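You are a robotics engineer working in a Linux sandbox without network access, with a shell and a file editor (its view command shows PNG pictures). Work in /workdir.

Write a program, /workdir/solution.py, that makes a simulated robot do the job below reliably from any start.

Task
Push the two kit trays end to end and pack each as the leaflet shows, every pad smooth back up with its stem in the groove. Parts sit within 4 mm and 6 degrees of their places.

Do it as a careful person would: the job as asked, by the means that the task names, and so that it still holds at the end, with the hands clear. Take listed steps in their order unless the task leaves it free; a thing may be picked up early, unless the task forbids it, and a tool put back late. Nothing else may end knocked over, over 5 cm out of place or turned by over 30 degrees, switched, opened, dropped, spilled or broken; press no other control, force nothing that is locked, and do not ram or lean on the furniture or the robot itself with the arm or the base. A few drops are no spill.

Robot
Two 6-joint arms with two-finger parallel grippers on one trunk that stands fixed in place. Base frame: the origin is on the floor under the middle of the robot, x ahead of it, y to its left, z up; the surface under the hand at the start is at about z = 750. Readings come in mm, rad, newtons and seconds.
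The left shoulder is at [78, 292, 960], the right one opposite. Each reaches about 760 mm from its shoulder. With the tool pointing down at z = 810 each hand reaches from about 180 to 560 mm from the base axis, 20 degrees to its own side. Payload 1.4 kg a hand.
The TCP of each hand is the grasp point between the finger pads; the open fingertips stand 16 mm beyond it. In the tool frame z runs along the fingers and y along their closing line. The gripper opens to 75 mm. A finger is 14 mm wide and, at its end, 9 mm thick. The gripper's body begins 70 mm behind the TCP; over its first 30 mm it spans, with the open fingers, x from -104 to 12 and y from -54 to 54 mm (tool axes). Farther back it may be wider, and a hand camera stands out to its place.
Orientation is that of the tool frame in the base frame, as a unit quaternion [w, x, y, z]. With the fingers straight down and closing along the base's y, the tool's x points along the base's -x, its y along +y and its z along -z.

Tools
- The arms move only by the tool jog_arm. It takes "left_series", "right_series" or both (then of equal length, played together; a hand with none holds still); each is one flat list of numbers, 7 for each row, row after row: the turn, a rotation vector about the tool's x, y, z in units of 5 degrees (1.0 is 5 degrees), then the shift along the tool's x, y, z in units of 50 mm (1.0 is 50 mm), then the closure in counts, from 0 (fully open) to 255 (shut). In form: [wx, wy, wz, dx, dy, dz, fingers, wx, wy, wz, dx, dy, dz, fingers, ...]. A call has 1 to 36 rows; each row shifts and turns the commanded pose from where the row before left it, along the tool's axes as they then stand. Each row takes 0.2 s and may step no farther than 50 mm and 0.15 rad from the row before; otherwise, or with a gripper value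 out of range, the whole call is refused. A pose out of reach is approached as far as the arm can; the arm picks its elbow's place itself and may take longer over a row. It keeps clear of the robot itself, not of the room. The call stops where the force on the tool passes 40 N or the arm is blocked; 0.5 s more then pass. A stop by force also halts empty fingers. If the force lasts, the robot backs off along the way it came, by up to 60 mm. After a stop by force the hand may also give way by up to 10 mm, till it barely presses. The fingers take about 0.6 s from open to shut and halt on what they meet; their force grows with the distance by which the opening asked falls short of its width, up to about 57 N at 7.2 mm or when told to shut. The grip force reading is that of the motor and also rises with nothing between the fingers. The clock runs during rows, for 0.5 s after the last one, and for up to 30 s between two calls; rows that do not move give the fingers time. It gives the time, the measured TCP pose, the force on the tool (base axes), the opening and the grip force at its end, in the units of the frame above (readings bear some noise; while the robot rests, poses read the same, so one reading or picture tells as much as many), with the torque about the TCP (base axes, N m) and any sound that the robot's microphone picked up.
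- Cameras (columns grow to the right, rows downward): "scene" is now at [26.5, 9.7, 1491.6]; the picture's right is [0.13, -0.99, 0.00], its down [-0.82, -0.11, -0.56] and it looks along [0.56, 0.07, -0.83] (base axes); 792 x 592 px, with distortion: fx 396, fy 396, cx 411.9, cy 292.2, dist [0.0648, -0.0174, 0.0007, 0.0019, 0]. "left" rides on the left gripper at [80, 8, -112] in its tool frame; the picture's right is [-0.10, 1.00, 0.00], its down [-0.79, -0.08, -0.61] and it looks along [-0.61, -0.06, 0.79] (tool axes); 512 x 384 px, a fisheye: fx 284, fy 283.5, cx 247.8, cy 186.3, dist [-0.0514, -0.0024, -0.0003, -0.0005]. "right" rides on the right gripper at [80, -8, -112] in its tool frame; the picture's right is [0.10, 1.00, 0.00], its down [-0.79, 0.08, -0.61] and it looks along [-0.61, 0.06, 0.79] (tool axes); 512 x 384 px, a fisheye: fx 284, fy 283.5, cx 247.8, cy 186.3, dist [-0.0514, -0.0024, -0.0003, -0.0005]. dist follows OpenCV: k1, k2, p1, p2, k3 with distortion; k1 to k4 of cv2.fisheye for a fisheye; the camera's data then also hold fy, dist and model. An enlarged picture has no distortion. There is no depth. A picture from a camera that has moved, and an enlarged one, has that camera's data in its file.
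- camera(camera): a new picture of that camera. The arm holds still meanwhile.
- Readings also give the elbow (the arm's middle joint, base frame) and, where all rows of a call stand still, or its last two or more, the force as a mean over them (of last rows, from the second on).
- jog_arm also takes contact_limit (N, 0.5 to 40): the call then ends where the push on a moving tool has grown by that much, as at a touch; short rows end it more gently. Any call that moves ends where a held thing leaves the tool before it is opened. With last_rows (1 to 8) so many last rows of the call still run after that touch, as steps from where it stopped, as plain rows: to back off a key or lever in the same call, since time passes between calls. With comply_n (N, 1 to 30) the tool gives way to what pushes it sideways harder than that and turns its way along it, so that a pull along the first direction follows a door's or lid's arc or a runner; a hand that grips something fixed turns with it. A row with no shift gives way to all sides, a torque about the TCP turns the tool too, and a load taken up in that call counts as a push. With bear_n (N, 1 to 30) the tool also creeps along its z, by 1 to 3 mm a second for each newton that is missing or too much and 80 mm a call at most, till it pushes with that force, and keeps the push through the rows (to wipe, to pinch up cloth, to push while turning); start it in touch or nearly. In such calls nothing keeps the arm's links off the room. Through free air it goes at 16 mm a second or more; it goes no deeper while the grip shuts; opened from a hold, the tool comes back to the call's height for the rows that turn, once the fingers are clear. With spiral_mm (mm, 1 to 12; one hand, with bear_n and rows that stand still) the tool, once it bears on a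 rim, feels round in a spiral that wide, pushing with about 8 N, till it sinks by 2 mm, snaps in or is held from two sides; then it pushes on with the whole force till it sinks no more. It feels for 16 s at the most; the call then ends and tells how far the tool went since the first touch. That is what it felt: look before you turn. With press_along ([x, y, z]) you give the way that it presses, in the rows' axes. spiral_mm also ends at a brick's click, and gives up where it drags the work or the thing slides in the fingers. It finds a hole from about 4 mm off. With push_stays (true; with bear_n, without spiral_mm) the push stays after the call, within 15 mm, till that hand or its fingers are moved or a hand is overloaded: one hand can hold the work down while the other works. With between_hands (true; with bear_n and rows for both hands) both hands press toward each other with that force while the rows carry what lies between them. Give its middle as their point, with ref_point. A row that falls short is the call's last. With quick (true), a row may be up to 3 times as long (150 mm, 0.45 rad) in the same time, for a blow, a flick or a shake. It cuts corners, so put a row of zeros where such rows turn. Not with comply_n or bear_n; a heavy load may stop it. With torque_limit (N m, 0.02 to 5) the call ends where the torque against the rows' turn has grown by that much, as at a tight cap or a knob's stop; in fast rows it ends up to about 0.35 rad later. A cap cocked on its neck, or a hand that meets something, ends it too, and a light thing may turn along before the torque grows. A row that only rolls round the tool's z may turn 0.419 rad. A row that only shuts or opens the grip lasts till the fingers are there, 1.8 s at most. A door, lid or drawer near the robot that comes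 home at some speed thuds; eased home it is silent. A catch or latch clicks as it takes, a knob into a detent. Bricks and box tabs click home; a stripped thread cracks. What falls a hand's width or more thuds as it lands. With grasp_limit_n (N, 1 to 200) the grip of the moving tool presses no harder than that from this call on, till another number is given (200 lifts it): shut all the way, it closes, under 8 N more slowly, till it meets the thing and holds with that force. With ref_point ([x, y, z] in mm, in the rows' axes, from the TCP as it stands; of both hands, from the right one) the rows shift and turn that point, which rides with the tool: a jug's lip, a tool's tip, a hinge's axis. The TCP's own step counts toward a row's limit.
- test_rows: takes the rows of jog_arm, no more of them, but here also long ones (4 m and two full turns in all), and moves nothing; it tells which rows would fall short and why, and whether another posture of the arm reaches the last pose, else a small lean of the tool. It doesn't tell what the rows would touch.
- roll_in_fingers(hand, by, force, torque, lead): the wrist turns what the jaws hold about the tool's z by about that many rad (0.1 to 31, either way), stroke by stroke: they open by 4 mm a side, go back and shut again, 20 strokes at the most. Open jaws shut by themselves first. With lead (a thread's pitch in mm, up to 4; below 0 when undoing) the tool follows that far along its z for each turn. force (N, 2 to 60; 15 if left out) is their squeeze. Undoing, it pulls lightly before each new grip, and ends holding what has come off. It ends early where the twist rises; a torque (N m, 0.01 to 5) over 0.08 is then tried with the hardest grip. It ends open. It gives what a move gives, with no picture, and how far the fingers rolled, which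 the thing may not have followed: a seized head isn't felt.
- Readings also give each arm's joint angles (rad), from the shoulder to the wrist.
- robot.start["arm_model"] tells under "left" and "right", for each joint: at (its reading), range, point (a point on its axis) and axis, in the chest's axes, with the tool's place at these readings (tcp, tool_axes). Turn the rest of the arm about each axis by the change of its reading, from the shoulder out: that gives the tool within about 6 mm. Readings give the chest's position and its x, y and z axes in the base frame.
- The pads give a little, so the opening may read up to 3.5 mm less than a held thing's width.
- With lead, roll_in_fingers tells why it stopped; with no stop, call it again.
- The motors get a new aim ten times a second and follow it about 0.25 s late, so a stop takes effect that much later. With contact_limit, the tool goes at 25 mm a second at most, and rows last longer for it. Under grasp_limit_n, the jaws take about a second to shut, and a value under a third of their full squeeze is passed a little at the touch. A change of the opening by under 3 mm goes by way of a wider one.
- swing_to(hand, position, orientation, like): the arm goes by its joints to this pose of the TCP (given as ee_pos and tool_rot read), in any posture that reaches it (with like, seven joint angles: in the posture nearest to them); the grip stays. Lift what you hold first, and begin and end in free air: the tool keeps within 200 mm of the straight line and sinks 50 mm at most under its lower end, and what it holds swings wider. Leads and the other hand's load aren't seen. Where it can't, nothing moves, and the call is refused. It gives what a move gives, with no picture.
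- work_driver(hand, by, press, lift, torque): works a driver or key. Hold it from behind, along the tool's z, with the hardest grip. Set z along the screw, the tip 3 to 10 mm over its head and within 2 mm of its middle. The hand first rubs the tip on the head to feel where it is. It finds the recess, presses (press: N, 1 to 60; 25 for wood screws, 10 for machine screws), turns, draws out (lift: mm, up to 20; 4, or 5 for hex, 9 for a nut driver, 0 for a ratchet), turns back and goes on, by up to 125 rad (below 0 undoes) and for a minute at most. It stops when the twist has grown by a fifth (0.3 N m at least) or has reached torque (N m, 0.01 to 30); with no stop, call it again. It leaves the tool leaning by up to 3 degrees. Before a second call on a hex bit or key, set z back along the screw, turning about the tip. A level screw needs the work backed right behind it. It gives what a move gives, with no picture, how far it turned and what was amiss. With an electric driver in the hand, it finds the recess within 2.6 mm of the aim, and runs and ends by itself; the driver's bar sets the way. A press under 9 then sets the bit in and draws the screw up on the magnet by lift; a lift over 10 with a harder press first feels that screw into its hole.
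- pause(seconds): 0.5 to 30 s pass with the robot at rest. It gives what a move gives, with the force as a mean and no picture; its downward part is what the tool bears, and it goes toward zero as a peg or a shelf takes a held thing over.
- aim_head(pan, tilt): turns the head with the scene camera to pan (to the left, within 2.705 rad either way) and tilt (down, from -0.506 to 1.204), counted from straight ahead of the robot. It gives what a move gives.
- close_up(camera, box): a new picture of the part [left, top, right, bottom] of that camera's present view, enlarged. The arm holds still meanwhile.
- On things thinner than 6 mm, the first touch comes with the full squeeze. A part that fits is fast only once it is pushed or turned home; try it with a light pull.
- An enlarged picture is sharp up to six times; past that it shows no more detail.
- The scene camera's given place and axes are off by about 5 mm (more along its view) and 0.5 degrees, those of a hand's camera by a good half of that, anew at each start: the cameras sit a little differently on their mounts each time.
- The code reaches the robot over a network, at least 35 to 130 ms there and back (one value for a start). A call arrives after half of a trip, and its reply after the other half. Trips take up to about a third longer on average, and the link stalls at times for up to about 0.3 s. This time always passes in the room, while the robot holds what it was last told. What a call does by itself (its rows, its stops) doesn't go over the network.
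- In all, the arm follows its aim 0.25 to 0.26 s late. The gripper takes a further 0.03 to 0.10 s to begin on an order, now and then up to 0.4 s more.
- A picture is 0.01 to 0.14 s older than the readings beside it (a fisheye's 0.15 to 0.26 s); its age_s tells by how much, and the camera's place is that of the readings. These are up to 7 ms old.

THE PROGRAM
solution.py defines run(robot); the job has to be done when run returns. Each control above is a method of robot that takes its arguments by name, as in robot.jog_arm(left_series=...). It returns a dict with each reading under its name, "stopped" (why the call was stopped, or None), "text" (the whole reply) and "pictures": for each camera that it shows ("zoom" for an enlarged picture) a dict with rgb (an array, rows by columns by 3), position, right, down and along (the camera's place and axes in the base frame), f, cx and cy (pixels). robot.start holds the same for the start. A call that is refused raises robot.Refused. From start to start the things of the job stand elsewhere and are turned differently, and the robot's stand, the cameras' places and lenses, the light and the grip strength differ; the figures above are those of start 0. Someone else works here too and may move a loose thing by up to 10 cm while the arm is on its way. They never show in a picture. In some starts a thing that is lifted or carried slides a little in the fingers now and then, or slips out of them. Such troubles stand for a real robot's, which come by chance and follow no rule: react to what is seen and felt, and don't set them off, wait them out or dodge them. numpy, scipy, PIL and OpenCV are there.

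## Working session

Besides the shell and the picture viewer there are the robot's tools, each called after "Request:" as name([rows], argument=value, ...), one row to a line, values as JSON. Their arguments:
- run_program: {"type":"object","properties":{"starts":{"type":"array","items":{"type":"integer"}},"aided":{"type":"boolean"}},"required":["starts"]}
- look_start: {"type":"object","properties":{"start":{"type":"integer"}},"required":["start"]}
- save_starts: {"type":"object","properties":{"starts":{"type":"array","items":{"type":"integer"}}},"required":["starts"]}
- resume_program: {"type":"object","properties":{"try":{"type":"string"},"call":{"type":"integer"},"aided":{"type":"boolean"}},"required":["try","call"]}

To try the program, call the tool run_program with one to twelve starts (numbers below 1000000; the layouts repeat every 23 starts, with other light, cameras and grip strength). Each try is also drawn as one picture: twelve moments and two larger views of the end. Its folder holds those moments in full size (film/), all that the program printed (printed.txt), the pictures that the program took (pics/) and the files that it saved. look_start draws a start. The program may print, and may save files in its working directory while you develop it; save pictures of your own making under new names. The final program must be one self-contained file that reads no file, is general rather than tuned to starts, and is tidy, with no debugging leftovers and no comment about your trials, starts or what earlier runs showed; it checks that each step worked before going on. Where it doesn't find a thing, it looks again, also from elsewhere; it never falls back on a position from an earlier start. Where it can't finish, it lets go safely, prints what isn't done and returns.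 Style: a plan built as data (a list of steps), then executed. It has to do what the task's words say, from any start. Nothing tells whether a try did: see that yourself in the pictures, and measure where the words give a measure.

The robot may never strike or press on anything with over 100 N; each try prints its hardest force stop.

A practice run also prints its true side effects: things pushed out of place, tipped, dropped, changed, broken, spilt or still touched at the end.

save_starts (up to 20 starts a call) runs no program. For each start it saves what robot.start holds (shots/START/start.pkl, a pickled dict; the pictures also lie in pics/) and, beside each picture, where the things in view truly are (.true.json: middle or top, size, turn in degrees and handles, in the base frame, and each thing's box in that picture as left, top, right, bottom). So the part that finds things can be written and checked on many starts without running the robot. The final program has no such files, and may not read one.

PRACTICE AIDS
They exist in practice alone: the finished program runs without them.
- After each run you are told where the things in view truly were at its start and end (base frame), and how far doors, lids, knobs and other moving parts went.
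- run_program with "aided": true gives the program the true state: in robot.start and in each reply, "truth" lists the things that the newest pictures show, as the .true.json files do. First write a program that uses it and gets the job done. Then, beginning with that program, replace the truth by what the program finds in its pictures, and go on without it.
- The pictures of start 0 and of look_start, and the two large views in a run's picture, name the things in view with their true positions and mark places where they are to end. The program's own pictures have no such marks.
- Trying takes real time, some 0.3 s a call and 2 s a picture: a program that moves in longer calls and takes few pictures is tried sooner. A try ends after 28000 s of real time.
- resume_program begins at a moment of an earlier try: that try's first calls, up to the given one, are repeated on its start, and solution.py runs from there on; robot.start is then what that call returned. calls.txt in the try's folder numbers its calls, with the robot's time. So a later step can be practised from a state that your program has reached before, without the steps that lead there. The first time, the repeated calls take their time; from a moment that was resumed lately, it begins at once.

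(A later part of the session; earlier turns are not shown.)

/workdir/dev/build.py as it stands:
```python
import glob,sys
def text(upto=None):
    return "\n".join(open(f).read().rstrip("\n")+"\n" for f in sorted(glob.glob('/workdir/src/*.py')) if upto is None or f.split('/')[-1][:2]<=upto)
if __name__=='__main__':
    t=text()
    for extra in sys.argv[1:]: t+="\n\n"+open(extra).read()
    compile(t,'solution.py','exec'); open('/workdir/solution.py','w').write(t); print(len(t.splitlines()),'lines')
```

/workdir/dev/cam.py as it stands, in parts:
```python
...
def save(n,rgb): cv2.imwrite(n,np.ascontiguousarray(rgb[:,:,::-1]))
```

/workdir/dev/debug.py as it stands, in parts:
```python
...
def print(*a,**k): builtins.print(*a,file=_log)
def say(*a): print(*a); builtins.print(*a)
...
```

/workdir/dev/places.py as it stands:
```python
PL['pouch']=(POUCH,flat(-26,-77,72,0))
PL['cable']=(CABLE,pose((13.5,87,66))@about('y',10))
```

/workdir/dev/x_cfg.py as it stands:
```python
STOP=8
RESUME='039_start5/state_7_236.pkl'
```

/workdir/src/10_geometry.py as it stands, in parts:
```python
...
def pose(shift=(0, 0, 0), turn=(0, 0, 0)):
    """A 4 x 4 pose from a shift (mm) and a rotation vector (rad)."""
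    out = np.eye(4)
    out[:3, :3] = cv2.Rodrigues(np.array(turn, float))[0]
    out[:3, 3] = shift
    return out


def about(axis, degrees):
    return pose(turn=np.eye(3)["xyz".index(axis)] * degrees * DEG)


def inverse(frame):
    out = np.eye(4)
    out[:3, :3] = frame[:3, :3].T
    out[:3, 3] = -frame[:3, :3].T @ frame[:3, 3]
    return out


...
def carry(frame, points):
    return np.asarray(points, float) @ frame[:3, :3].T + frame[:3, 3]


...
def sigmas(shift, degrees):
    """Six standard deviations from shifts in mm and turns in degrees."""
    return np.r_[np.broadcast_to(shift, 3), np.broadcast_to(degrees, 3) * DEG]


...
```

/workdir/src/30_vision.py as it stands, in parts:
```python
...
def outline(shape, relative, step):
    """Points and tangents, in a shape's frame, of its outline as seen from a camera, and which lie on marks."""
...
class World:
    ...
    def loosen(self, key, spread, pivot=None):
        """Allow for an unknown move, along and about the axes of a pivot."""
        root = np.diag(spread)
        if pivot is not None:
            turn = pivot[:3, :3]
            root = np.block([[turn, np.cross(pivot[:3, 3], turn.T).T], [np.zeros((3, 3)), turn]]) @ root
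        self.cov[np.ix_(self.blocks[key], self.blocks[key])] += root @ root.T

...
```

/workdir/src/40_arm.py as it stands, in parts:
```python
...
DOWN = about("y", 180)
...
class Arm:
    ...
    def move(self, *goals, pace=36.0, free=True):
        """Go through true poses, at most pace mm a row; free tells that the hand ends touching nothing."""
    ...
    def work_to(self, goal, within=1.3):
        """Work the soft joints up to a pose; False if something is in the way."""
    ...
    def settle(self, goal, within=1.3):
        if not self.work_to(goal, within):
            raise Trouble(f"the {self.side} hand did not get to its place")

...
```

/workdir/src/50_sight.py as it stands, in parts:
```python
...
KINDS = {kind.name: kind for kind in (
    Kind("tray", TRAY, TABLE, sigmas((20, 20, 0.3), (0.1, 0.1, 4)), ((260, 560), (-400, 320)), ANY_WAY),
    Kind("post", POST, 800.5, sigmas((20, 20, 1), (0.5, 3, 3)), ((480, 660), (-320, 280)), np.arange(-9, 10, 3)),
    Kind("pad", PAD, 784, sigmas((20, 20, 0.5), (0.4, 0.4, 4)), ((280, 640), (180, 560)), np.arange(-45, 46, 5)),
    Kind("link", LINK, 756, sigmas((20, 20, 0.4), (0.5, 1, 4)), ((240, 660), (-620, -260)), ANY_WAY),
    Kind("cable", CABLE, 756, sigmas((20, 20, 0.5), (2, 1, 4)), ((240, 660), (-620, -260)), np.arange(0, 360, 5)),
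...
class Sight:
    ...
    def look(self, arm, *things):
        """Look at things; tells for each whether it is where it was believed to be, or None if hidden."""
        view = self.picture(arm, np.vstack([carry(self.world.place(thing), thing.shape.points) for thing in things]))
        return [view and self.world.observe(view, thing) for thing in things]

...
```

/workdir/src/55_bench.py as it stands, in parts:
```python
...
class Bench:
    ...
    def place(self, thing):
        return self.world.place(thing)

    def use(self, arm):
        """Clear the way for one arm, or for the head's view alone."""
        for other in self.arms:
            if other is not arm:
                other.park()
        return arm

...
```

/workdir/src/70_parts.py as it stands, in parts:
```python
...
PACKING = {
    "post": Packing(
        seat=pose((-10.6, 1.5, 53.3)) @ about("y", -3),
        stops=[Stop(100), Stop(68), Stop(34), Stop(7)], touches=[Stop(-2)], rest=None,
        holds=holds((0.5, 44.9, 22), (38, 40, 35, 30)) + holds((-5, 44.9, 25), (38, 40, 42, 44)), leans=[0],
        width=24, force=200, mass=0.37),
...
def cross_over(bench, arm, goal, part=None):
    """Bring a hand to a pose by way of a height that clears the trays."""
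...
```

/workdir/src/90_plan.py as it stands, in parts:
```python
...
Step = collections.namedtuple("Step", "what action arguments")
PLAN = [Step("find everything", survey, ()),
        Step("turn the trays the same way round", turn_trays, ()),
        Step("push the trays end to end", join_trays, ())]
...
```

View /workdir/v/a.png

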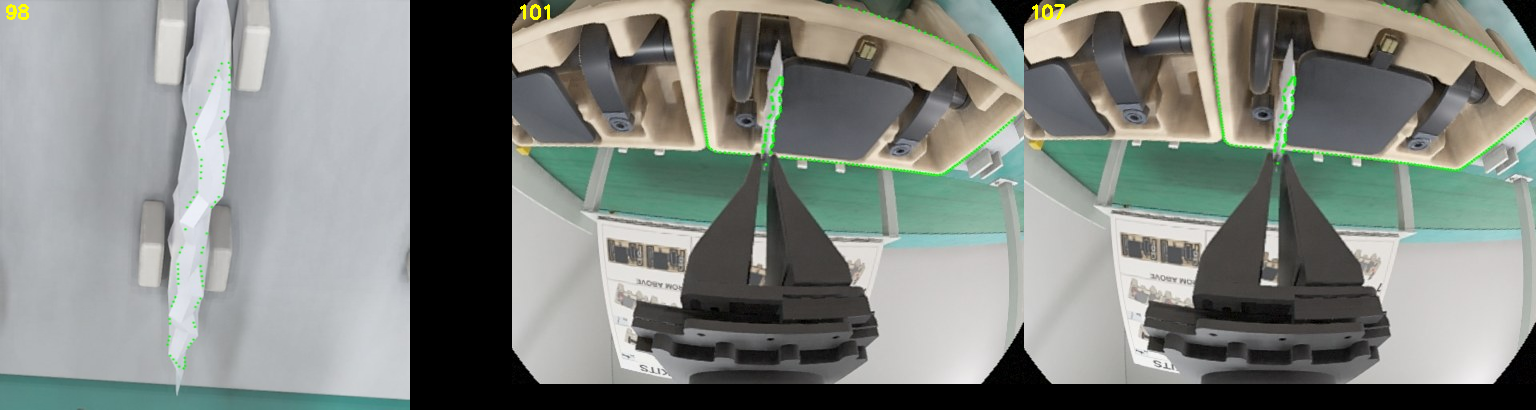

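```bash
cd /workdir; for s in 0 1 6 9 17; do echo "## $s"; awk '/^== 7/,/^== 9/' runs/039_start$s/log.txt | grep -E "pick|belief|press|release|PACKED" | cut -c1-128; done
```

```text
## 0
 pick pad 1 left room 100 at [436.6, 465.3, 783.6, -0.3, -0.4, -2.5] grip [-64.4, 0.0, 19.9, 0.0, -30.0, 0.0]
 pick pad 1 left room 100 at [436.2, 465.3, 783.5, -0.3, -0.4, -2.4] grip [-64.4, 0.0, 19.9, 0.0, -30.0, 0.0]
    belief [ -1.3 -26.3 145.7] minus truth [-0.3 -0.3 -0.3] yaw -91.0 tilt 5 z [136. 156.]
    belief [  1.8 -28.5 121.6] minus truth [-0.2 -0.5  0.6] yaw -90.0 tilt 5 z [112. 131.]
  press l x1 [-1.2, 0.1, -0.9, 0.1, 0.0, 0.0] F [-3.3  1.8 -1. ]
  press l x1 [-0.5, -0.5, 1.6, 0.3, 0.0, 0.1] F [ 1.9 -1.2  0.9]
  release at [1.6, -0.5, 4.7, 0.2, 0.0, 0.1] F [ 1.9 -1.2  0.9] lead [  2.1  -8.2  11.8 -27.4   9.4   0.8] bias [ 2.   6.9 -1.6 
 PACKED pad 1 off [0.7, -0.1, 1.1, 0.2, 0.2, 0.6] tray [429.4, 140.8, 749.3, 0.1, 0.6, -3.1]
    belief [  3.7 -28.  100.1] minus truth [-1.3 -0.   1.1] yaw -90.0 tilt 0 z [ 95. 103.]
 pick pad 2 left room 27 at [580.5, 452.4, 783.7, -0.3, -0.5, -7.5] grip [-64.4, 0.0, 19.9, 0.0, -30.0, 0.0]
    belief [ -4.9 -26.5 142.8] minus truth [-1.4  0.6  0.8] yaw -90.0 tilt 11 z [126. 159.]
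    belief [  0.9 -28.7 117.5] minus truth [-2.6  0.3 -0.5] yaw -90.0 tilt 5 z [109. 127.]
  press l x3 [-0.1, -1.7, -0.4, -0.2, -0.1, -0.2] F [-0.3 -3.7  1.8]
  press l x2 [-0.0, -0.6, 1.6, 0.2, -0.2, -0.1] F [-2.3  4.5 -0.6]
  release at [2.0, -0.9, 4.8, 0.1, -0.2, -0.1] F [-2.3  4.5 -0.6] lead [  0.3  12.3   2.  -10.6  16.6  -7.5] bias [-1.6  0.8  7.
 PACKED pad 2 off [2.9, -1.1, 4.0, -0.2, -3.3, -0.9] tray [420.1, -96.4, 750.8, -0.1, -0.3, -3.1]
    belief [  5.7 -28.7 102.4] minus truth [-0.8  0.2 -0.6] yaw -90.0 tilt 4 z [ 95. 111.]
## 1
 pick pad 1 left room 95 at [408.2, 349.9, 783.8, -0.6, 0.2, 0.4] grip [-64.4, 0.0, 19.9, 0.0, -30.0, 0.0]
    belief [ -2.2 -25.6 142.6] minus truth [-1.2 -0.6  0.6] yaw -90.0 tilt 4 z [133. 152.]
    belief [  0.3 -28.7 119.1] minus truth [-0.7 -0.7  0.1] yaw -90.0 tilt 4 z [110. 128.]
  press l x2 [-0.3, -0.7, -0.4, 0.0, 0.2, -0.1] F [-2.3  1.8 -0.4]
  press l x2 [-0.3, -0.8, 0.8, -0.1, -0.2, -0.2] F [-0.7  0.2  4.8]
  release at [1.9, -1.2, 4.1, -0.1, -0.2, -0.2] F [-0.7  0.2  4.8] lead [  1.5  11.5  10.9 -19.7  16.3   1.1] bias [-0.5 -0.4  3
 PACKED pad 1 off [0.5, 0.5, 1.1, 0.2, -0.2, 0.5] tray [382.6, 131.3, 750.1, -0.0, 0.1, 0.1]
    belief [  3.4 -27.4 100.1] minus truth [-1.6 -1.4  1.1] yaw -90.0 tilt 0 z [ 95. 103.]
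 pick pad 2 left room 20 at [551.3, 343.4, 783.9, -0.6, 0.1, -4.5] grip [-64.4, 0.0, 19.9, 0.0, -30.0, 0.0]
    belief [  2.6 -27.8 140. ] minus truth [-0.4  0.2  0. ] yaw -90.0 tilt 4 z [131. 149.]
    belief [  0.5 -27.3 117.8] minus truth [ 0.5  0.7 -0.2] yaw -89.0 tilt 4 z [109. 127.]
  press l x3 [0.1, -0.6, 1.6, -0.2, -0.2, -0.1] F [-3.5  5.6 -1.6]
  press l x2 [0.3, -0.6, 1.7, -0.0, -0.4, -0.1] F [ 1.5 -4.6  5.1]
  release at [2.4, -0.9, 5.4, -0.1, -0.3, -0.1] F [ 1.5 -4.6  5.1] lead [ -1.1   5.9  24.1 -22.3  11.7   3.3] bias [ 0.4 -5.7  8
 PACKED pad 2 off [0.3, -0.5, 0.8, -0.1, -0.9, 0.3] tray [382.4, -104.9, 750.5, 0.0, 0.1, 0.4]
    belief [  3.2 -28.3  99.6] minus truth [-1.8  0.7  0.6] yaw -89.0 tilt 0 z [ 95. 103.]
## 6
 pick pad 2 left room 68 at [394.8, 325.9, 783.6, -0.6, 0.2, 4.7] grip [-64.4, 0.0, 19.9, 0.0, -30.0, 0.0]
    belief [  3.1 -25.7 145.5] minus truth [-0.8 -0.8 -0.5] yaw -90.0 tilt 4 z [138. 155.]
    belief [  1.  -28.7 120.3] minus truth [-1.  -0.7 -0.7] yaw -90.0 tilt 4 z [113. 129.]
  press l x1 [-0.5, -1.1, 0.6, 0.0, -0.0, -0.3] F [-3.9  2.5 -0.1]
  press l x2 [-0.6, -0.7, 1.3, -0.2, -0.1, -0.0] F [-1.3 -0.3  3.8]
  release at [1.7, -1.1, 4.8, -0.2, -0.1, -0.1] F [-1.3 -0.3  3.8] lead [  1.6   9.5   4.5 -17.9  14.7  -7.9] bias [ 3.2 -4.  -4
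 PACKED pad 2 off [1.3, -0.0, 0.3, 0.2, 0.1, 0.2] tray [381.8, 110.3, 750.5, -0.0, -0.0, -1.5]
    belief [  4.3 -27.9  99.4] minus truth [-0.6 -1.1  0.4] yaw -90.0 tilt 0 z [ 95. 103.]
 pick pad 1 left room 23 at [539.6, 330.1, 783.7, -0.6, 0.0, -0.4] grip [-65.9, 0.0, 19.6, 0.0, -35.0, 0.0]
    belief [  3.  -28.5 143.9] minus truth [ 0.  -0.6 -0.1] yaw -91.0 tilt 5 z [135. 154.]
    belief [  0.3 -26.9 117.1] minus truth [-0.6 -0.9  0.1] yaw -90.0 tilt 4 z [109. 126.]
    belief [ -0.2 -27.4 117.8] minus truth [-1.1  0.6 -1.2] yaw -90.0 tilt 4 z [111. 127.]
  press l x1 [-0.4, 0.5, 1.5, -0.2, -0.2, -0.2] F [-1.7  2.4 -1.1]
  press l x3 [-0.2, -0.6, 2.3, -0.1, -0.0, -0.1] F [-1.1  5.6  0.3]
  release at [1.0, -2.6, 5.8, -0.2, -0.1, -0.1] F [-1.1  5.6  0.3] lead [  2.9  12.3  -2.4 -11.1  11.9   1.5] bias [ 0.5 -1.2 -1
 PACKED pad 1 off [0.2, -3.3, 2.6, -4.5, -1.0, 1.3] tray [374.6, -125.6, 750.1, -0.0, 0.2, -2.1]
    belief [  3.1 -31.  101.4] minus truth [-1.9 -1.2 -2.6] yaw -90.0 tilt 5 z [ 95. 113.]
## 9
 pick pad 2 left room 100 at [391.0, 471.4, 783.7, -0.4, 0.1, 6.6] grip [-64.4, 0.0, 19.9, 0.0, -30.0, 0.0]
    belief [ -0.1 -27.3 143. ] minus truth [-0.1  0.7  0. ] yaw -90.0 tilt 7 z [132. 155.]
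    belief [  0.5 -27.7 119.8] minus truth [ 0.5  0.3 -0.2] yaw -90.0 tilt 4 z [112. 129.]
  press l x1 [-0.5, 0.0, 0.3, 0.0, -0.0, -0.1] F [-2.   0.9 -1. ]
  press l x3 [0.8, 0.1, 1.8, -0.1, -0.5, 0.1] F [-2.1  0.4  3.4]
  release at [3.1, 0.0, 5.5, -0.1, -0.5, 0.1] F [-2.1  0.4  3.4] lead [-2.3 13.5  7.7 -4.5 -3.9 -1.8] bias [-0.8 -4.5  4.3 -8.4 
 PACKED pad 2 off [1.0, -1.1, 0.1, -0.2, 0.2, 0.1] tray [381.5, 146.1, 750.2, 0.0, 0.1, 0.5]
    belief [  4.  -28.9  99.1] minus truth [-0.9  0.3  0.1] yaw -90.0 tilt 0 z [ 95. 103.]
 pick pad 1 left room 33 at [536.2, 480.7, 783.7, -0.4, 0.4, 1.7] grip [-64.4, 0.0, 19.9, 0.0, -30.0, 0.0]
    belief [  0.7 -28.7 145.3] minus truth [ 1.2 -0.7 -0.7] yaw -91.0 tilt 4 z [137. 155.]
    belief [  0.6 -28.6 118.7] minus truth [ 1.1 -0.5 -0.3] yaw -91.0 tilt 4 z [111. 128.]
  press l x2 [0.7, -0.3, -0.7, -0.2, -0.2, 0.1] F [-4.9  5.8 -2. ]
  press l x3 [1.0, -0.3, 1.4, -0.2, -0.3, 0.1] F [-0.4  1.   0.6]
  release at [3.2, -0.4, 5.0, -0.3, -0.4, 0.1] F [-0.4  1.   0.6] lead [ -0.2   6.2 -10.1   4.4  -2.8   1.4] bias [ 0.3 -7.3  1.
 PACKED pad 1 off [-0.1, -0.6, -0.0, 0.3, -0.9, 0.0] tray [385.1, -90.3, 750.3, 0.1, 0.2, 1.0]
    belief [  2.8 -28.5  98.8] minus truth [-1.7 -0.2 -0.2] yaw -91.0 tilt 0 z [ 95. 103.]
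## 17
 pick pad 1 left room 100 at [444.9, 415.0, 784.0, -0.2, 0.2, -6.1] grip [-64.4, 0.0, 19.9, 0.0, -30.0, 0.0]
    belief [  2.4 -28.  145.6] minus truth [-0.2 -0.9 -0.4] yaw -91.0 tilt 4 z [137. 155.]
    belief [  1.  -28.2 120.9] minus truth [-1.5 -0.1 -0.1] yaw -90.0 tilt 4 z [112. 130.]
  press l x1 [-0.3, 0.4, -1.0, 0.0, 0.1, 0.2] F [-4.6  0.6 -1.6]
  press l x3 [0.1, 2.0, 1.5, 0.4, 0.0, 0.4] F [-1.3 -0.2  6.4]
  release at [2.4, 2.3, 4.9, 0.3, -0.0, 0.4] F [-1.3 -0.2  6.4] lead [ -3.9  14.5  20.8 -44.7 -11.1  -8.4] bias [-1.2  2.3 -0.2 
 PACKED pad 1 off [0.7, 1.1, 0.1, 0.3, -0.3, 0.7] tray [434.3, 148.7, 750.3, 0.1, 0.1, 0.5]
    belief [  3.7 -26.9  99.1] minus truth [-0.9 -0.8  0.1] yaw -90.0 tilt 0 z [ 95. 103.]
 pick pad 2 left room 15 at [588.1, 392.1, 783.9, -0.4, 0.1, -11.2] grip [-64.4, 0.0, 19.9, 0.0, -30.0, 0.0]
    belief [  1.3 -28.8 143.4] minus truth [ 0.8  1.2 -0.6] yaw -91.0 tilt 4 z [135. 153.]
    belief [ -0.4 -28.  118.8] minus truth [ 0.1  1.  -0.2] yaw -90.0 tilt 4 z [110. 128.]
  press l x3 [0.6, -0.9, 1.7, -0.2, -0.1, 0.0] F [-1.8  2.5  0.3]
  press l x3 [0.9, -1.0, 1.9, -0.3, -0.5, -0.0] F [-1.3  3.9 -0.7]
  release at [3.1, -1.5, 5.9, -0.4, -0.5, -0.0] F [-1.3  3.9 -0.7] lead [ 3.9  1.1  8.7  7.2 -9.5  1.5] bias [  0.2 -13.   12.  
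 PACKED pad 2 off [2.3, -0.0, 4.1, -0.1, -4.2, 0.1] tray [437.3, -87.5, 750.1, 0.0, 0.1, 0.5]
    belief [  5.  -27.9 102.3] minus truth [-1.5  0.3  0.3] yaw -90.0 tilt 4 z [ 94. 110.]
```

```bash
cd /workdir; awk '/^== 11/,/^== 12/' runs/039_start0/log.txt | cut -c1-170 | head -12; for s in 1 6 9 17; do echo "## $s"; awk '/^== 11/,/^== end/' runs/039_start$s/log.txt | grep -E "pick|belief|release|PACKED|open 0" | cut -c1-120; done
```

```text
== 11 pack a cable into the left tray call 725 t 1027 real 1485
 pick cable 1 right room 19 at [449.8, -357.6, 756.1, 0.3, -0.5, -89.7] grip [-1.9, 0.5, 20.9, 0.0, -20.0, 0.0]
  v210 r cable 1: True 0.75 L310 d=[1.0, -3.3, 1.2, -0.4, -0.0, 0.0]
  v211 r cable 1: True 0.70 L308 d=[-0.1, -1.2, -0.2, 0.0, -0.0, 0.0]
  settle r x1 [-0.8, 0.6, 0.4, -0.1, 0.2, -0.1]
  settle r x1 [0.5, 1.0, -0.7, -0.0, 0.1, 0.1]
  open 0: gap 17.1 force 21.6 hand moved [-0.3, -0.2, -2.3, -0.1, 0.1, 0.1]
  lifted gap 17.1 F [ 0.4  0.  -2.1] lead [ -3.  -18.6  -1.3  -0.9  -3.3  -5.3] bias [ 0.7 -3.4  4.  -5.   3.  -1.3] band [ 4.  14.5  7.1  4.4  6.4  6.8]
  v212 r cable 1: False 0.46/0.46 L96 d=[2.4, -1.1, 2.8, 0.1, -1.4, 0.6]
  v212 r tray 2: True 0.94 L464 d=[0.6, 0.8, -0.3, 0.1, 0.1, -0.6]
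  v213 s cable 1: None 0.00 L0 d=[0.0, 0.0, 0.0, 0.0, 0.0, 0.0]
  v213 s tray 2: True 0.36/0.95 L624 d=[0.0, -0.0, 0.0, -0.0, -0.0, -0.0]
## 1
 pick cable 1 right room 26 at [417.3, -421.6, 756.0, -0.0, -0.1, -93.8] grip [-1.9, 0.5, 20.9, 0.0, -20.0, 0.0]
  open 0: gap 17.0 force 20.7 hand moved [-1.5, -0.6, -1.7, 0.2, 0.3, -0.2]
    belief [ 17.2 -26.6 154.8] minus truth [4.2 1.4 2.8] yaw 0.0 tilt 0 z [143. 160.]
    belief [ 17.2 -24.8 129.1] minus truth [4.2 2.2 3.1] yaw 0.0 tilt 1 z [117. 135.]
  release at [1.5, 0.7, 2.1, 0.1, -0.2, 0.0] F [0.4 0.  3.6] lead [ -3.3  15.5  14.9 -12.3   0.    3.6] bias [ 0.   1.1 
 pick cable 1 left room 16 at [397.0, -132.4, 855.1, 0.0, 0.1, 0.5] grip [-6.4, 0.5, 20.6, 0.0, -35.0, 0.0]
  open 0: gap 18.6 force 23.3 hand moved [-0.9, 0.7, -3.9, 0.2, 0.6, -0.0]
    belief [ 14.1  88.3 148.2] minus truth [6.1 0.3 1.2] yaw 0.0 tilt 5 z [135. 159.]
    belief [ 17.6  89.5 124.3] minus truth [4.6 0.5 0.3] yaw 0.0 tilt 8 z [109. 139.]
  release at [-4.4, 0.8, 26.2, 0.3, 0.1, 0.1] F [ 2.5 -0.6  4.5] lead [ -2.8   5.8  20.2 -19.3   4.5  -5.5] bias [-4.9 -
 PACKED cable 1 off [2.4, -1.2, 2.1, -0.4, 0.3, 0.9] tray [381.9, 131.8, 750.0, -0.0, 0.1, 0.3]
    belief [20.8 88.6 80.3] minus truth [3.8 0.6 2.3] yaw 1.0 tilt 11 z [61. 94.]
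 pick cable 2 right room 54 at [473.1, -422.7, 756.0, 0.0, -0.2, -90.2] grip [-1.9, 0.5, 20.9, 0.0, -20.0, 0.0]
  open 0: gap 17.4 force 22.2 hand moved [-0.7, -0.0, -1.1, 0.2, 0.2, 0.1]
    belief [ 18.   88.9 150.4] minus truth [4.  0.9 2.4] yaw -1.0 tilt 10 z [131. 164.]
    belief [ 17.9  89.4 123.4] minus truth [4.9 0.4 2.4] yaw 0.0 tilt 9 z [106. 136.]
  release at [-4.2, 0.6, 28.2, 0.4, -0.4, 0.1] F [-2.7 -2.1  1. ] lead [ -3.8  28.9 -22.8  16.    8.8   2.7] bias [-1.4 
 PACKED cable 2 off [2.8, -0.4, 1.7, -0.7, -0.1, 2.1] tray [382.1, -104.5, 750.5, 0.0, 0.1, 0.5]
    belief [21.  89.5 79.9] minus truth [4.  1.5 1.9] yaw 2.0 tilt 11 z [61. 95.]
## 6
 pick cable 2 right room 14 at [427.4, -430.1, 756.0, 0.0, 0.1, 93.1] grip [-0.4, 0.5, 20.8, 0.0, -15.0, 0.0]
  open 0: gap 16.8 force 23.5 hand moved [-1.4, 1.3, -1.2, 0.4, 0.3, -0.0]
    belief [ 12.1 -23.8 155.3] minus truth [-0.2  0.6  2.3] yaw 1.0 tilt 1 z [143. 162.]
    belief [ 18.2 -23.4 130.9] minus truth [1.9 0.8 3.9] yaw 0.0 tilt 3 z [116. 138.]
  release at [2.0, -0.4, 2.7, 0.2, -0.5, -0.1] F [-0.1 -0.5  4.5] lead [  6.8  25.6  12.6 -10.5   7.7   8.3] bias [-3.  
 pick cable 2 left room 20 at [389.3, -154.3, 854.6, -0.0, 0.1, -1.7] grip [-6.4, 1.7, 20.6, -3.9, -35.0, 1.2]
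  open 0: gap 18.6 force 23.3 hand moved [0.2, 0.1, -0.1, -0.0, 0.0, 0.0]
    belief [ 17.1  86.8 152.5] minus truth [1.1 1.2 6.5] yaw -2.0 tilt 12 z [128. 163.]
    belief [ 18.9  90.4 124.2] minus truth [2.  1.7 6.2] yaw -1.0 tilt 12 z [100. 135.]
  release at [-4.6, 0.2, 26.7, 0.1, 0.1, -0.1] F [-0.7 -0.1  1.8] lead [  1.3   8.2  10.4 -15.8  -2.1   7.6] bias [-0.1 
 PACKED cable 2 off [2.1, -0.1, 2.0, 1.2, 1.0, -0.1] tray [380.6, 111.5, 750.4, -0.0, 0.0, -1.3]
    belief [20.6 89.4 80.2] minus truth [3.7 1.7 3.2] yaw 0.0 tilt 11 z [61. 94.]
 pick cable 1 right room 69 at [476.2, -440.0, 756.0, 0.0, -0.1, -86.0] grip [-1.9, 0.5, 20.9, 0.0, -20.0, 0.0]
  open 0: gap 17.4 force 24.2 hand moved [-1.9, 0.2, -1.8, 0.3, 0.6, -0.1]
    belief [ 15.6  88.3 150.4] minus truth [6.1 0.7 2.4] yaw 0.0 tilt 10 z [132. 165.]
    belief [ 16.4  89.9 124.2] minus truth [7.1 0.3 2.2] yaw 1.0 tilt 11 z [105. 139.]
  release at [-4.5, 0.8, 29.0, 0.3, -0.1, 0.0] F [2.7 2.  5.2] lead [ -0.8  20.4  18.8 -18.6   4.6   4. ] bias [ 2.3  5.
 PACKED cable 1 off [1.0, -3.5, 0.3, -0.8, 0.3, 1.9] tray [375.7, -125.7, 750.1, -0.0, 0.1, -1.5]
    belief [19.  86.5 78.8] minus truth [5.4 0.6 0.8] yaw 2.0 tilt 12 z [61. 95.]
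## 9
 pick cable 1 right room 25 at [404.7, -352.9, 756.1, -0.0, -0.2, -88.3] grip [-1.9, 0.5, 20.9, 0.0, -20.0, 0.0]
  open 0: gap 17.3 force 24.6 hand moved [-1.3, 0.4, -1.3, -0.0, -0.0, -0.0]
    belief [ 16.2 -28.9 154.6] minus truth [4.8 0.7 1.6] yaw -1.0 tilt 0 z [144. 161.]
    belief [ 17.4 -25.9 129.8] minus truth [4.7 0.8 0.8] yaw -1.0 tilt 2 z [118. 139.]
  release at [1.4, 1.4, 1.1, 0.3, -0.5, 0.0] F [ 0.2 -0.4  0.9] lead [-4.1 15.2 12.1  8.2  9.9  5.2] bias [-0.9  1.   0.
 pick cable 1 left room 13 at [400.6, -117.5, 855.0, -0.0, 0.1, 1.2] grip [-4.9, 0.5, 20.9, 0.0, -30.0, 0.0]
  open 0: gap 16.9 force 22.1 hand moved [0.9, -0.5, -0.6, -0.4, -0.1, 0.1]
    belief [ 20.4  89.1 142.9] minus truth [ 6.4  1.5 -1.1] yaw 0.0 tilt 10 z [128. 161.]
    belief [ 21.2  89.5 128.3] minus truth [8.2 1.9 1.3] yaw 0.0 tilt 9 z [112. 142.]
  release at [-4.6, 0.4, 25.3, 0.0, 0.1, -0.1] F [-0.8  0.3  0.8] lead [ 2.7  5.7 10.2 -8.   1.4 -1.1] bias [-0.1 -3.5  
 PACKED cable 1 off [0.0, -0.0, -0.0, -0.0, 0.0, -0.0] tray [382.4, 146.2, 750.3, 0.0, 0.1, 0.9]
    belief [18.  89.7 78.7] minus truth [ 7.9 -0.  -9.3] yaw -1.0 tilt 32 z [ 56. 119.]
 pick cable 2 right room 25 at [460.3, -350.3, 756.1, -0.2, -0.2, -85.5] grip [-1.9, 0.5, 20.9, 0.0, -20.0, 0.0]
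  open 0: gap 17.0 force 22.0 hand moved [-1.6, -0.2, -0.7, 0.0, -0.0, 0.0]
    belief [ 18.8  87.2 151.7] minus truth [4.2 0.8 1.7] yaw -1.0 tilt 10 z [133. 166.]
    belief [ 17.3  88.9 125.7] minus truth [4.7 0.4 2.7] yaw -1.0 tilt 11 z [106. 140.]
  release at [-5.7, 0.1, 28.4, 0.0, -0.0, 0.2] F [-4.4 -5.   2. ] lead [  1.   22.5  -6.5 -22.2   4.6   4.5] bias [-1.5 
 PACKED cable 2 off [0.5, -1.8, 0.0, -1.1, 0.6, 5.4] tray [385.6, -90.1, 750.5, 0.0, 0.1, 1.3]
    belief [18.4 88.4 78.6] minus truth [3.8 1.1 0.6] yaw 4.0 tilt 11 z [60. 95.]
## 17
 pick cable 1 right room 38 at [483.9, -357.5, 756.0, 0.3, -0.4, -90.8] grip [-1.9, 0.5, 20.9, 0.0, -20.0, 0.0]
  open 0: gap 17.8 force 20.9 hand moved [-2.1, -0.3, -3.2, 0.2, 0.4, 0.1]
    belief [ 19.3 -27.8 154. ] minus truth [4.8 2.4 2. ] yaw -1.0 tilt 1 z [143. 160.]
    belief [ 17.2 -27.5 129.3] minus truth [5.7 1.7 2.3] yaw -1.0 tilt 2 z [117. 137.]
  release at [1.7, -0.4, 3.4, 0.2, -0.2, -0.2] F [0.7 0.6 6.4] lead [  0.2  20.1  28.8 -18.3   9.2   7. ] bias [-0.1  3.
 pick cable 1 left room 20 at [452.2, -115.0, 854.7, 0.0, 0.1, 0.6] grip [-6.4, 1.7, 20.6, -3.9, -35.0, 1.2]
  open 0: gap 18.2 force 21.0 hand moved [2.5, -2.1, 0.3, -0.6, -0.2, -0.2]
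    belief [ 18.1  88.7 154.2] minus truth [5.6 0.9 0.2] yaw -1.0 tilt 12 z [136. 172.]
    belief [ 16.   90.5 124.8] minus truth [3.4 0.7 1.8] yaw 0.0 tilt 10 z [107. 140.]
  release at [-4.0, 0.8, 28.4, -0.1, -0.2, -0.2] F [-1.  -0.2  6.8] lead [  1.6  16.9  17.9 -22.3  -8.9  -6.3] bias [-1.
 PACKED cable 1 off [2.3, -0.8, 2.2, -0.1, 0.8, 0.6] tray [433.6, 148.5, 750.3, 0.0, 0.1, 0.6]
    belief [20.8 88.9 80.4] minus truth [4.2 1.2 2.4] yaw 0.0 tilt 11 z [61. 95.]
 pick cable 2 right room 22 at [550.0, -368.1, 756.0, -0.4, 0.6, -95.7] grip [-3.4, 0.5, 21.0, 0.0, -25.0, 0.0]
  open 0: gap 17.4 force 22.1 hand moved [0.6, 0.8, -1.9, -0.2, -0.0, -0.2]
    belief [ 20.1  86.9 149.9] minus truth [5.6 1.1 1.9] yaw -1.0 tilt 10 z [132. 164.]
    belief [ 16.3  89.7 123.4] minus truth [5.8 0.9 2.4] yaw 0.0 tilt 11 z [104. 138.]
  release at [-4.9, 1.4, 27.0, 0.1, -0.2, 0.0] F [-0.9 -0.1  2. ] lead [ 2.8 15.2  7.9 -1.8 -2.6  3.9] bias [ 0.7 -2.  -
 PACKED cable 2 off [2.2, -4.8, 2.0, 1.4, -0.7, 4.2] tray [436.9, -87.1, 750.2, 0.0, 0.1, 0.6]
    belief [20.3 84.9 80.4] minus truth [2.8 1.2 2.4] yaw 4.0 tilt 11 z [60. 95.]
```

View /workdir/runs/039_start1/film.png

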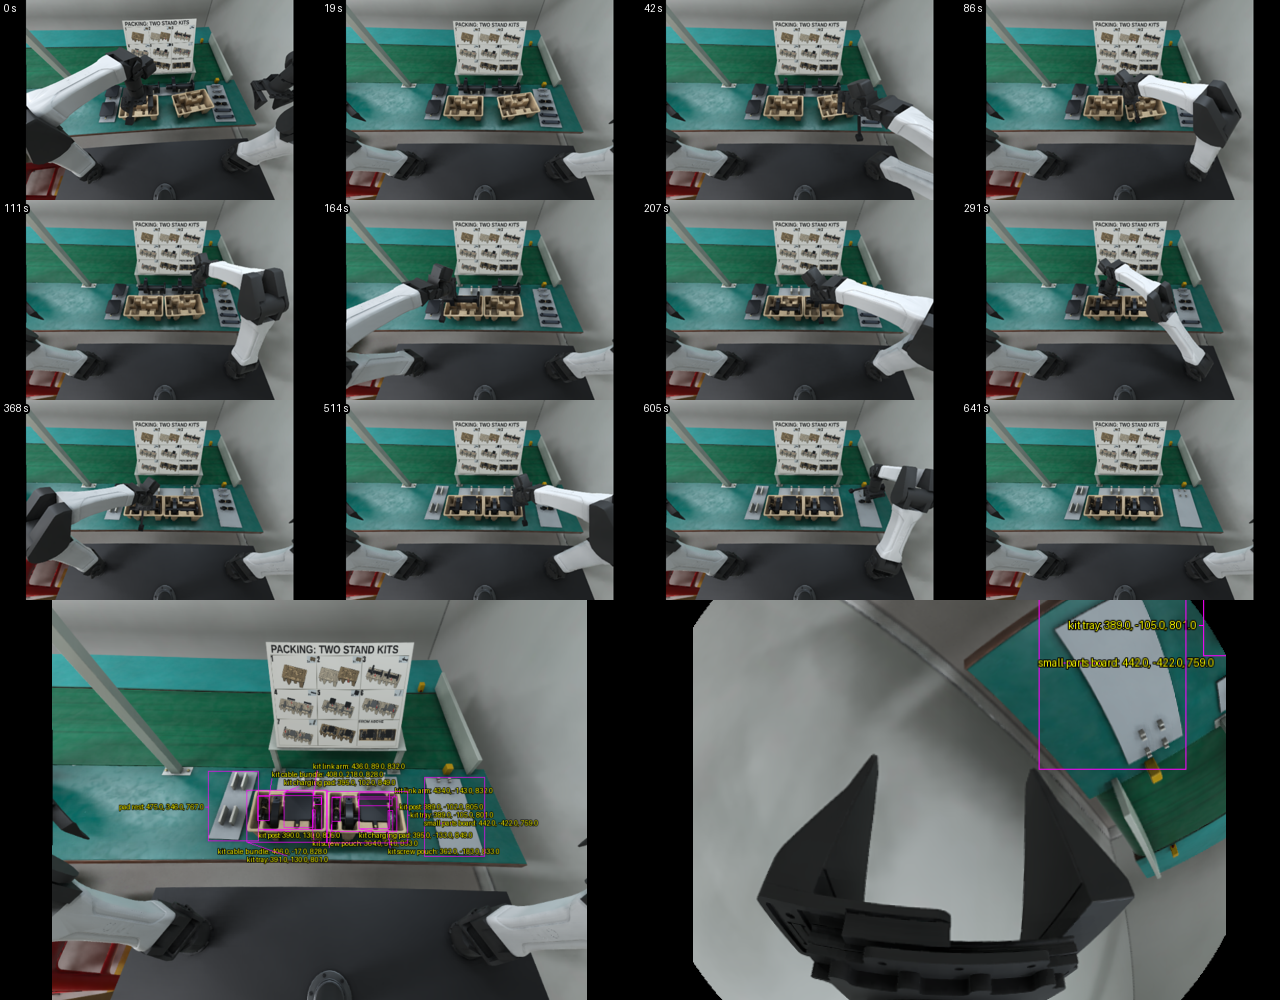

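```bash
cd /workdir; ls v/ | tr '\n' ' '; cat dev/leaf3.py | head -50
```

```text
a.png above.png above_raw.png b.png c.png from leaf2 import *
PL={'post':(POST,pose((-10.6,2.3,53.3))@about('y',-3)),
 'link':(LINK,flat(44.7,-39.8,73,0)),
 'pad':(PAD,flat(14.0,-27.8,95,0)),
 'pouch':(POUCH,flat(-26,-77,72,-90)),
 'cable':(CABLE,pose((13,87.5,66))@about('y',0))}
if os.path.exists('places.py'): exec(open('places.py').read())
def overlay(im,proj,eye,gam=1):
    im=np.ascontiguousarray(im)
    for n,(sh,f) in PL.items():
        for s in ([sh]+([Shape([x],'') for x in sh.solids[2:]] if n in('cable','post') else [Shape([block((-33,33),(-.1,.1),(0,30))],'')] if n=='pouch' else [])):
            p,_=outline(s,inverse(eye)@f,1.5)
            for q in proj(carry(f,p)): cv2.circle(im,tuple((q*16).astype(int)),20,(255,0,0) if s is sh else (0,255,255),-1,cv2.LINE_AA,4)
    return im
top=cv2.imread('../v/above_raw.png')[:,:,::-1].copy()
eye=pose((0,0,1e5))@about('x',180)
save('../v/a.png',overlay(top,lambda P:np.c_[(125-P[:,1])*6,(80-P[:,0])*6],eye))
# paper plane from the top view panel
p=load('../runs/007_start15/pics/072_zoom'); K=lambda p:np.array([[-p['f'],0,511-p['cx']],[0,-p['f'],511-p['cy']],[0,0,1]])
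h=fitH(G(72),[(124,124),(382,196),(362,393),(94,304)]); M=np.linalg.inv(K(p))@h
print('aspect',np.linalg.norm(M[:,0])/np.linalg.norm(M[:,1]),'skew',M[:,0]@M[:,1]/np.linalg.norm(M[:,0])/np.linalg.norm(M[:,1]))
def panel(k,C):
    q=load(f'../runs/007_start15/pics/0{k}_zoom'); g=K(q)@M   # paper -> pixels
    hh=fitH(G(k),C,use=lambda R:(R[:,3]>.5)|((R[:,3]>-.5)&(R[:,4]>0)&(R[:,0]>-50))|((R[:,4]<0)&(R[:,0]>20)))
    R=ringpts(); R=R[(R[:,3]>.5)|((R[:,3]>-.5)&(R[:,4]>0)&(R[:,0]>-50))|((R[:,4]<0)&(R[:,0]>20))]
    paper=H(np.linalg.inv(g),H(hh,R)); A=np.linalg.lstsq(np.c_[R[:,:2],np.ones(len(R))],paper,rcond=None)[0].T
    return g,A
g=K(load('../runs/007_start15/pics/073_zoom'))@M
# refine as a scaled orthographic view with upright z
im=G(73).astype(float).mean(2); R=ringpts(); R=R[(R[:,3]>.1)|(R[:,3]<-.1)|((R[:,4]<0)&(R[:,0]>20))|(R[:,0]>45)]; R[:,2]=np.where(R[:,3]>.3,101.8,np.where(R[:,3]<-.3,97.5,100))
def cam(x):
    az,el,s=x[:3]; right=np.array([np.sin(az),-np.cos(az),0]); fw=np.array([np.cos(az)*np.cos(el),np.sin(az)*np.cos(el),-np.sin(el)]); up=np.cross(right,fw)
    return lambda P:H(g,np.c_[s*(P@up)+x[3],-s*(P@right)+x[4]]),right,fw,up
C=np.array([(418,66),(1380,600),(1090,1196),(118,604)])/4.5+(90,60)
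x=least_squares(lambda x:(cam(x)[0](np.array([(73.5,117.5,101),(73.5,-117.5,101),(-73.5,-117.5,101),(-73.5,117.5,101)]))-C).ravel(),[.3,.8,1,0,0],bounds=([-1,.2,.3,-2e3,-2e3],[1,1.5,3,2e3,2e3])).x; print(x)
for reach in(2,1.5,1.5):
    pr=cam(x)[0]; a=pr(R[:,:3]); t=pr(R[:,:3]+np.c_[R[:,4],-R[:,3],0*R[:,3]]*.01)-a; n=t[:,::-1]*(1,-1); n/=np.linalg.norm(n,axis=1)[:,None]
    o=np.arange(-reach,reach+.01,.1); X=a[:,None]+o[None,:,None]*n[:,None]; v=map_coordinates(im,[X[...,1],X[...,0]],order=3); tg=a+n*o[v.argmin(1)][:,None]
    Z=R[:,:3]
    r=least_squares(lambda x:((cam(x)[0](Z)-tg)*n).sum(1),x,loss='cauchy',f_scale=.3); x=r.x
print(x[:2]/DEG,x[2:],np.median(np.abs(r.fun)))
pr,right,fw,up=cam(x); eye=frame_of([right,-up,fw],-fw*1e5)
S=4.5; im=(255*(cv2.resize(G(73)[60:400,90:420],None,fx=S,fy=S,interpolation=cv2.INTER_CUBIC)/255.)**.65).astype('u1')
PL['tray']=(TRAY,np.eye(4))
im=overlay(im,lambda P:(pr(P)-(90,60)+.5)*S-.5,eye)
c=np.array([(-56,-72,0),(-56,-100,0)])
for q in (pr(c)-(90,60)+.5)*S: cv2.circle(im,tuple(q.astype(int)),4,(0,0,255),-1)
save('../v/b.png',im)
```

```bash
cd /workdir/dev; cat places.py 2>/dev/null | head; cat > leaf4.py <<'E'
from S import *
top=cv2.imread('../v/above_raw.png')[:,:,::-1].copy(); print(top.shape)
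eye=pose((0,0,1e5))@about('x',180)
im=np.ascontiguousarray(cv2.resize(top,None,fx=1,fy=1))
for n in ('cable','pouch','link','pad','post'):
    sh=KINDS[n].shape; f=PACKING[n].seat
    p,_,m=outline(sh,inverse(eye)@f,1.5); P=carry(f,p)
    for q,mm in zip(np.c_[(125-P[:,1])*6,(80-P[:,0])*6],m): cv2.circle(im,tuple((q*16).astype(int)),20,(0,255,255) if mm else (255,0,0),-1,cv2.LINE_AA,4)
save('../v/a.png',np.hstack([im,top[:,80:360]]))
E
python leaf4.py
```

```text
PL['pouch']=(POUCH,flat(-26,-77,72,0))
PL['cable']=(CABLE,pose((13.5,87,66))@about('y',10))
(960, 1500, 3)
```

View /workdir/v/a.png

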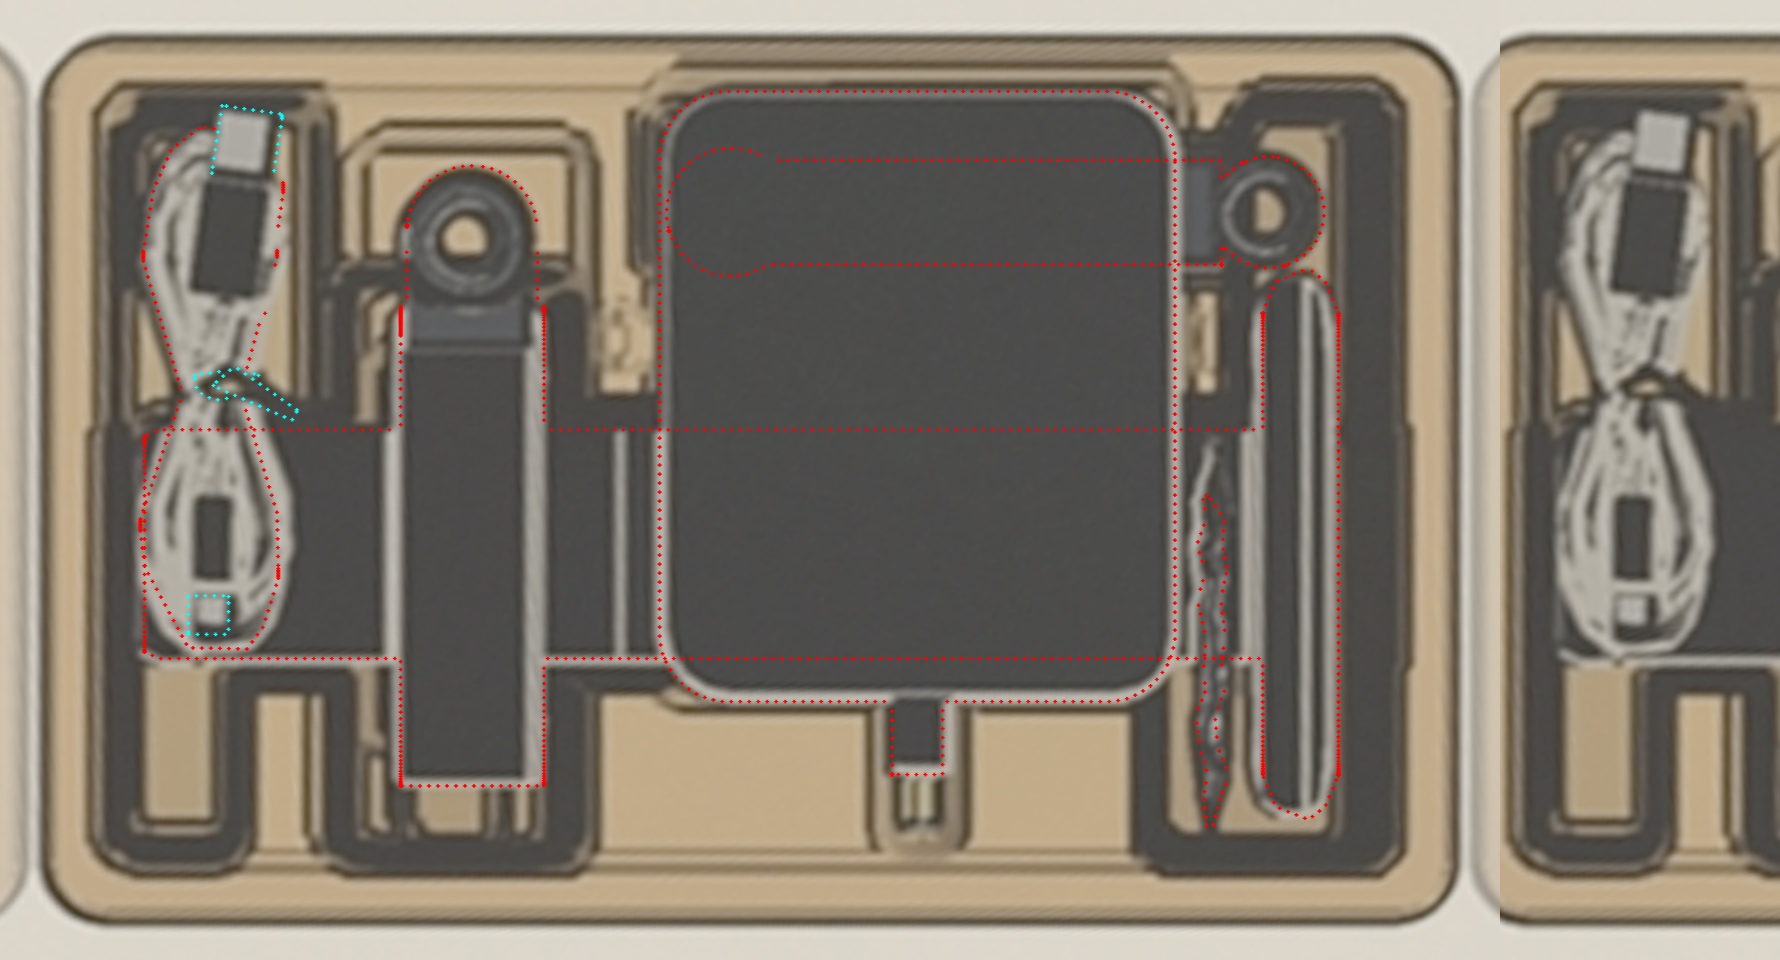

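```bash
cd /workdir; cat dev/x_probe2.py; ls dev/x_*.py | tr '\n' ' '; ls runs/039_start1/*.pkl | xargs -n1 basename | tr '\n' ' '
```

```text
def probe(bench):
    arm=bench.use(bench.left); tray=bench.trays[1]; world=bench.world
    def at(x,y,z,tilt=18): return bench.place(tray)@pose((x,y,z))@about('y',-tilt)@DOWN@pose((-7,0,-16))
    arm.closure=255
    cross_over(bench,arm,at(10,88,150)); bench.sight.look(arm,arm.fingers,tray); bench.sight.look(None,tray,arm.fingers)
    arm.settle(at(10,88,112),2); bench.sight.look(arm,tray); bench.sight.look(None,tray,arm.fingers)
    for gap,x,y in ((0,10,88),(0,10,80),(0,10,76),(0,10,72),(0,10,96),(0,10,99),(16,10,88),(16,10,85),(16,10,82),(16,0,85),(16,-10,85)):
        arm.closure=255*(1-gap/75); arm.settle(at(x,y,108)); f=copy.deepcopy(arm.friction); zs=[]
        for z in (96,88,80,72):
            arm.move(at(x,y,z),pace=8,free=False); c=carry(inverse(bench.place(tray))@arm.hand,(7,0,16)); zs.append(np.round(c,1).tolist())
            if c[2]>z+12: break
        print('PROBE',gap,x,y,zs,arm.force); arm.friction=f; arm.move(at(x,y,108),free=False)
    bench.sight.look(None,tray)
PLAN[11:]=[Step('probe',probe,())]
dev/x_body.py dev/x_cab.py dev/x_cfg.py dev/x_fric.py dev/x_pre.py dev/x_probe.py dev/x_probe2.py dev/x_push.py dev/x_survey.py state_0_0.pkl state_10_342.pkl state_11_367.pkl state_12_411.pkl state_1_41.pkl state_2_42.pkl state_3_111.pkl state_4_139.pkl state_5_189.pkl state_6_227.pkl state_7_252.pkl state_8_277.pkl state_9_310.pkl 
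```

```bash
cd /workdir; cat > dev/x_probe3.py <<'E'
def probe(bench):
    arm=bench.use(bench.right); world=bench.world; part=max(bench.things['cable'],key=lambda t:-bench.place(t)[0,3])
    def at(x,y,z,tilt=12): return bench.place(part)@pose((x,y,z))@about('y',-tilt)@DOWN@pose((-7,0,-16))
    arm.closure=255*(1-40/75)
    cross_over(bench,arm,at(-20,0,100)); bench.sight.look(arm,part)
    for x,y in ((-34,2.6),(-44,2.6),(-24,2.6),(-12,2),(-3,.5),(17,-1.5),(30,-3)):
        arm.closure=255*(1-40/75)
        arm.settle(at(x,y,36),2); bench.sight.look(arm,part); out=[]
        for z in (16,13.5,11,8.5,6):
            arm.work_to(at(x,y,z),1); c=carry(inverse(bench.place(part))@arm.hand,(7,0,16))
            _open(arm,0,grasp_limit_n=10); g=arm.gap; _open(arm,40); out.append((np.round(c[[0,2]],1).tolist(),g))
        say('PROBE',out); world.loosen(part,sigmas((1.5,1.5,0),(0,0,3)))
    arm.move(at(0,0,80))
PLAN[1:]=[Step('probe',probe,())]
E
echo "STOP=99; RESUME='039_start1/state_1_41.pkl'; ZOOM=False" > dev/x_cfg.py; python dev/build.py dev/debug.py dev/x_probe3.py dev/x_cfg.py
```

```text
1666 lines
```

Request:
resume_program(try="039_start1", call=41, aided=true)

```text
start 1: the program ran to its end; ended at 199 s after 89 calls; force stops 0; side effects: none; picture: runs/045_start1/film.png
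truly, at the start (base frame, mm): kit post middle [568.0, 100.0, 804.0], turned 0.0 degrees; kit link arm middle [322.0, -417.0, 764.0], turned -90.0 degrees; kit charging pad middle [402.0, 349.0, 788.0], turned -89.0 degrees; kit screw pouch middle [526.0, -425.0, 771.0], turned -92.0 degrees; kit cable bundle middle [419.0, -421.0, 764.0], turned -94.0 degrees; kit tray middle [401.0, -200.0, 801.0], turned -80.0 degrees; kit post middle [568.0, -145.0, 804.0], turned 0.0 degrees; kit link arm middle [370.0, -419.0, 764.0], turned -93.0 degrees; kit charging pad middle [547.0, 343.0, 788.0], turned -94.0 degrees; kit screw pouch middle [576.0, -427.0, 771.0], turned -92.0 degrees; kit cable bundle middle [475.0, -423.0, 764.0], turned -91.0 degrees; kit tray middle [388.0, 130.0, 801.0], turned -90.0 degrees; small parts board middle [441.0, -422.0, 759.0], turned -92.0 degrees; post rest middle [558.0, -25.0, 775.0], turned -90.0 degrees; pad rest middle [475.0, 346.0, 767.0], turned -92.0 degrees
truly, at the end (base frame, mm): kit post middle [568.0, 100.0, 804.0], turned 0.0 degrees; kit link arm middle [322.0, -417.0, 764.0], turned -90.0 degrees; kit charging pad middle [402.0, 349.0, 788.0], turned -89.0 degrees; kit screw pouch middle [527.0, -425.0, 771.0], turned -92.0 degrees; kit cable bundle middle [431.0, -408.0, 764.0], turned -102.0 degrees; kit tray middle [401.0, -200.0, 801.0], turned -80.0 degrees; kit post middle [568.0, -145.0, 804.0], turned 0.0 degrees; kit link arm middle [370.0, -419.0, 764.0], turned -93.0 degrees; kit charging pad middle [547.0, 343.0, 788.0], turned -94.0 degrees; kit screw pouch middle [576.0, -427.0, 771.0], turned -92.0 degrees; kit cable bundle middle [476.0, -423.0, 764.0], turned -91.0 degrees; kit tray middle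 [388.0, 130.0, 801.0], turned -90.0 degrees; small parts board middle [442.0, -422.0, 759.0], turned -92.0 degrees; pad rest middle [475.0, 346.0, 767.0], turned -92.0 degrees
PROBE [([-34.5, 16.2], 0.1), ([-34.4, 14.8], 0.0), ([-35.4, 13.2], 23.9), ([-34.5, 12.1], 24.4), ([-33.1, 5.8], 28.4)]
PROBE [([-43.8, 16.0], 0.0), ([-44.4, 13.7], 0.1), ([-44.3, 10.0], 0.0), ([-43.7, 8.1], 0.0), ([-43.6, 6.0], 0.0)]
FAILED probe
== end call 130 t 199 real 169
```

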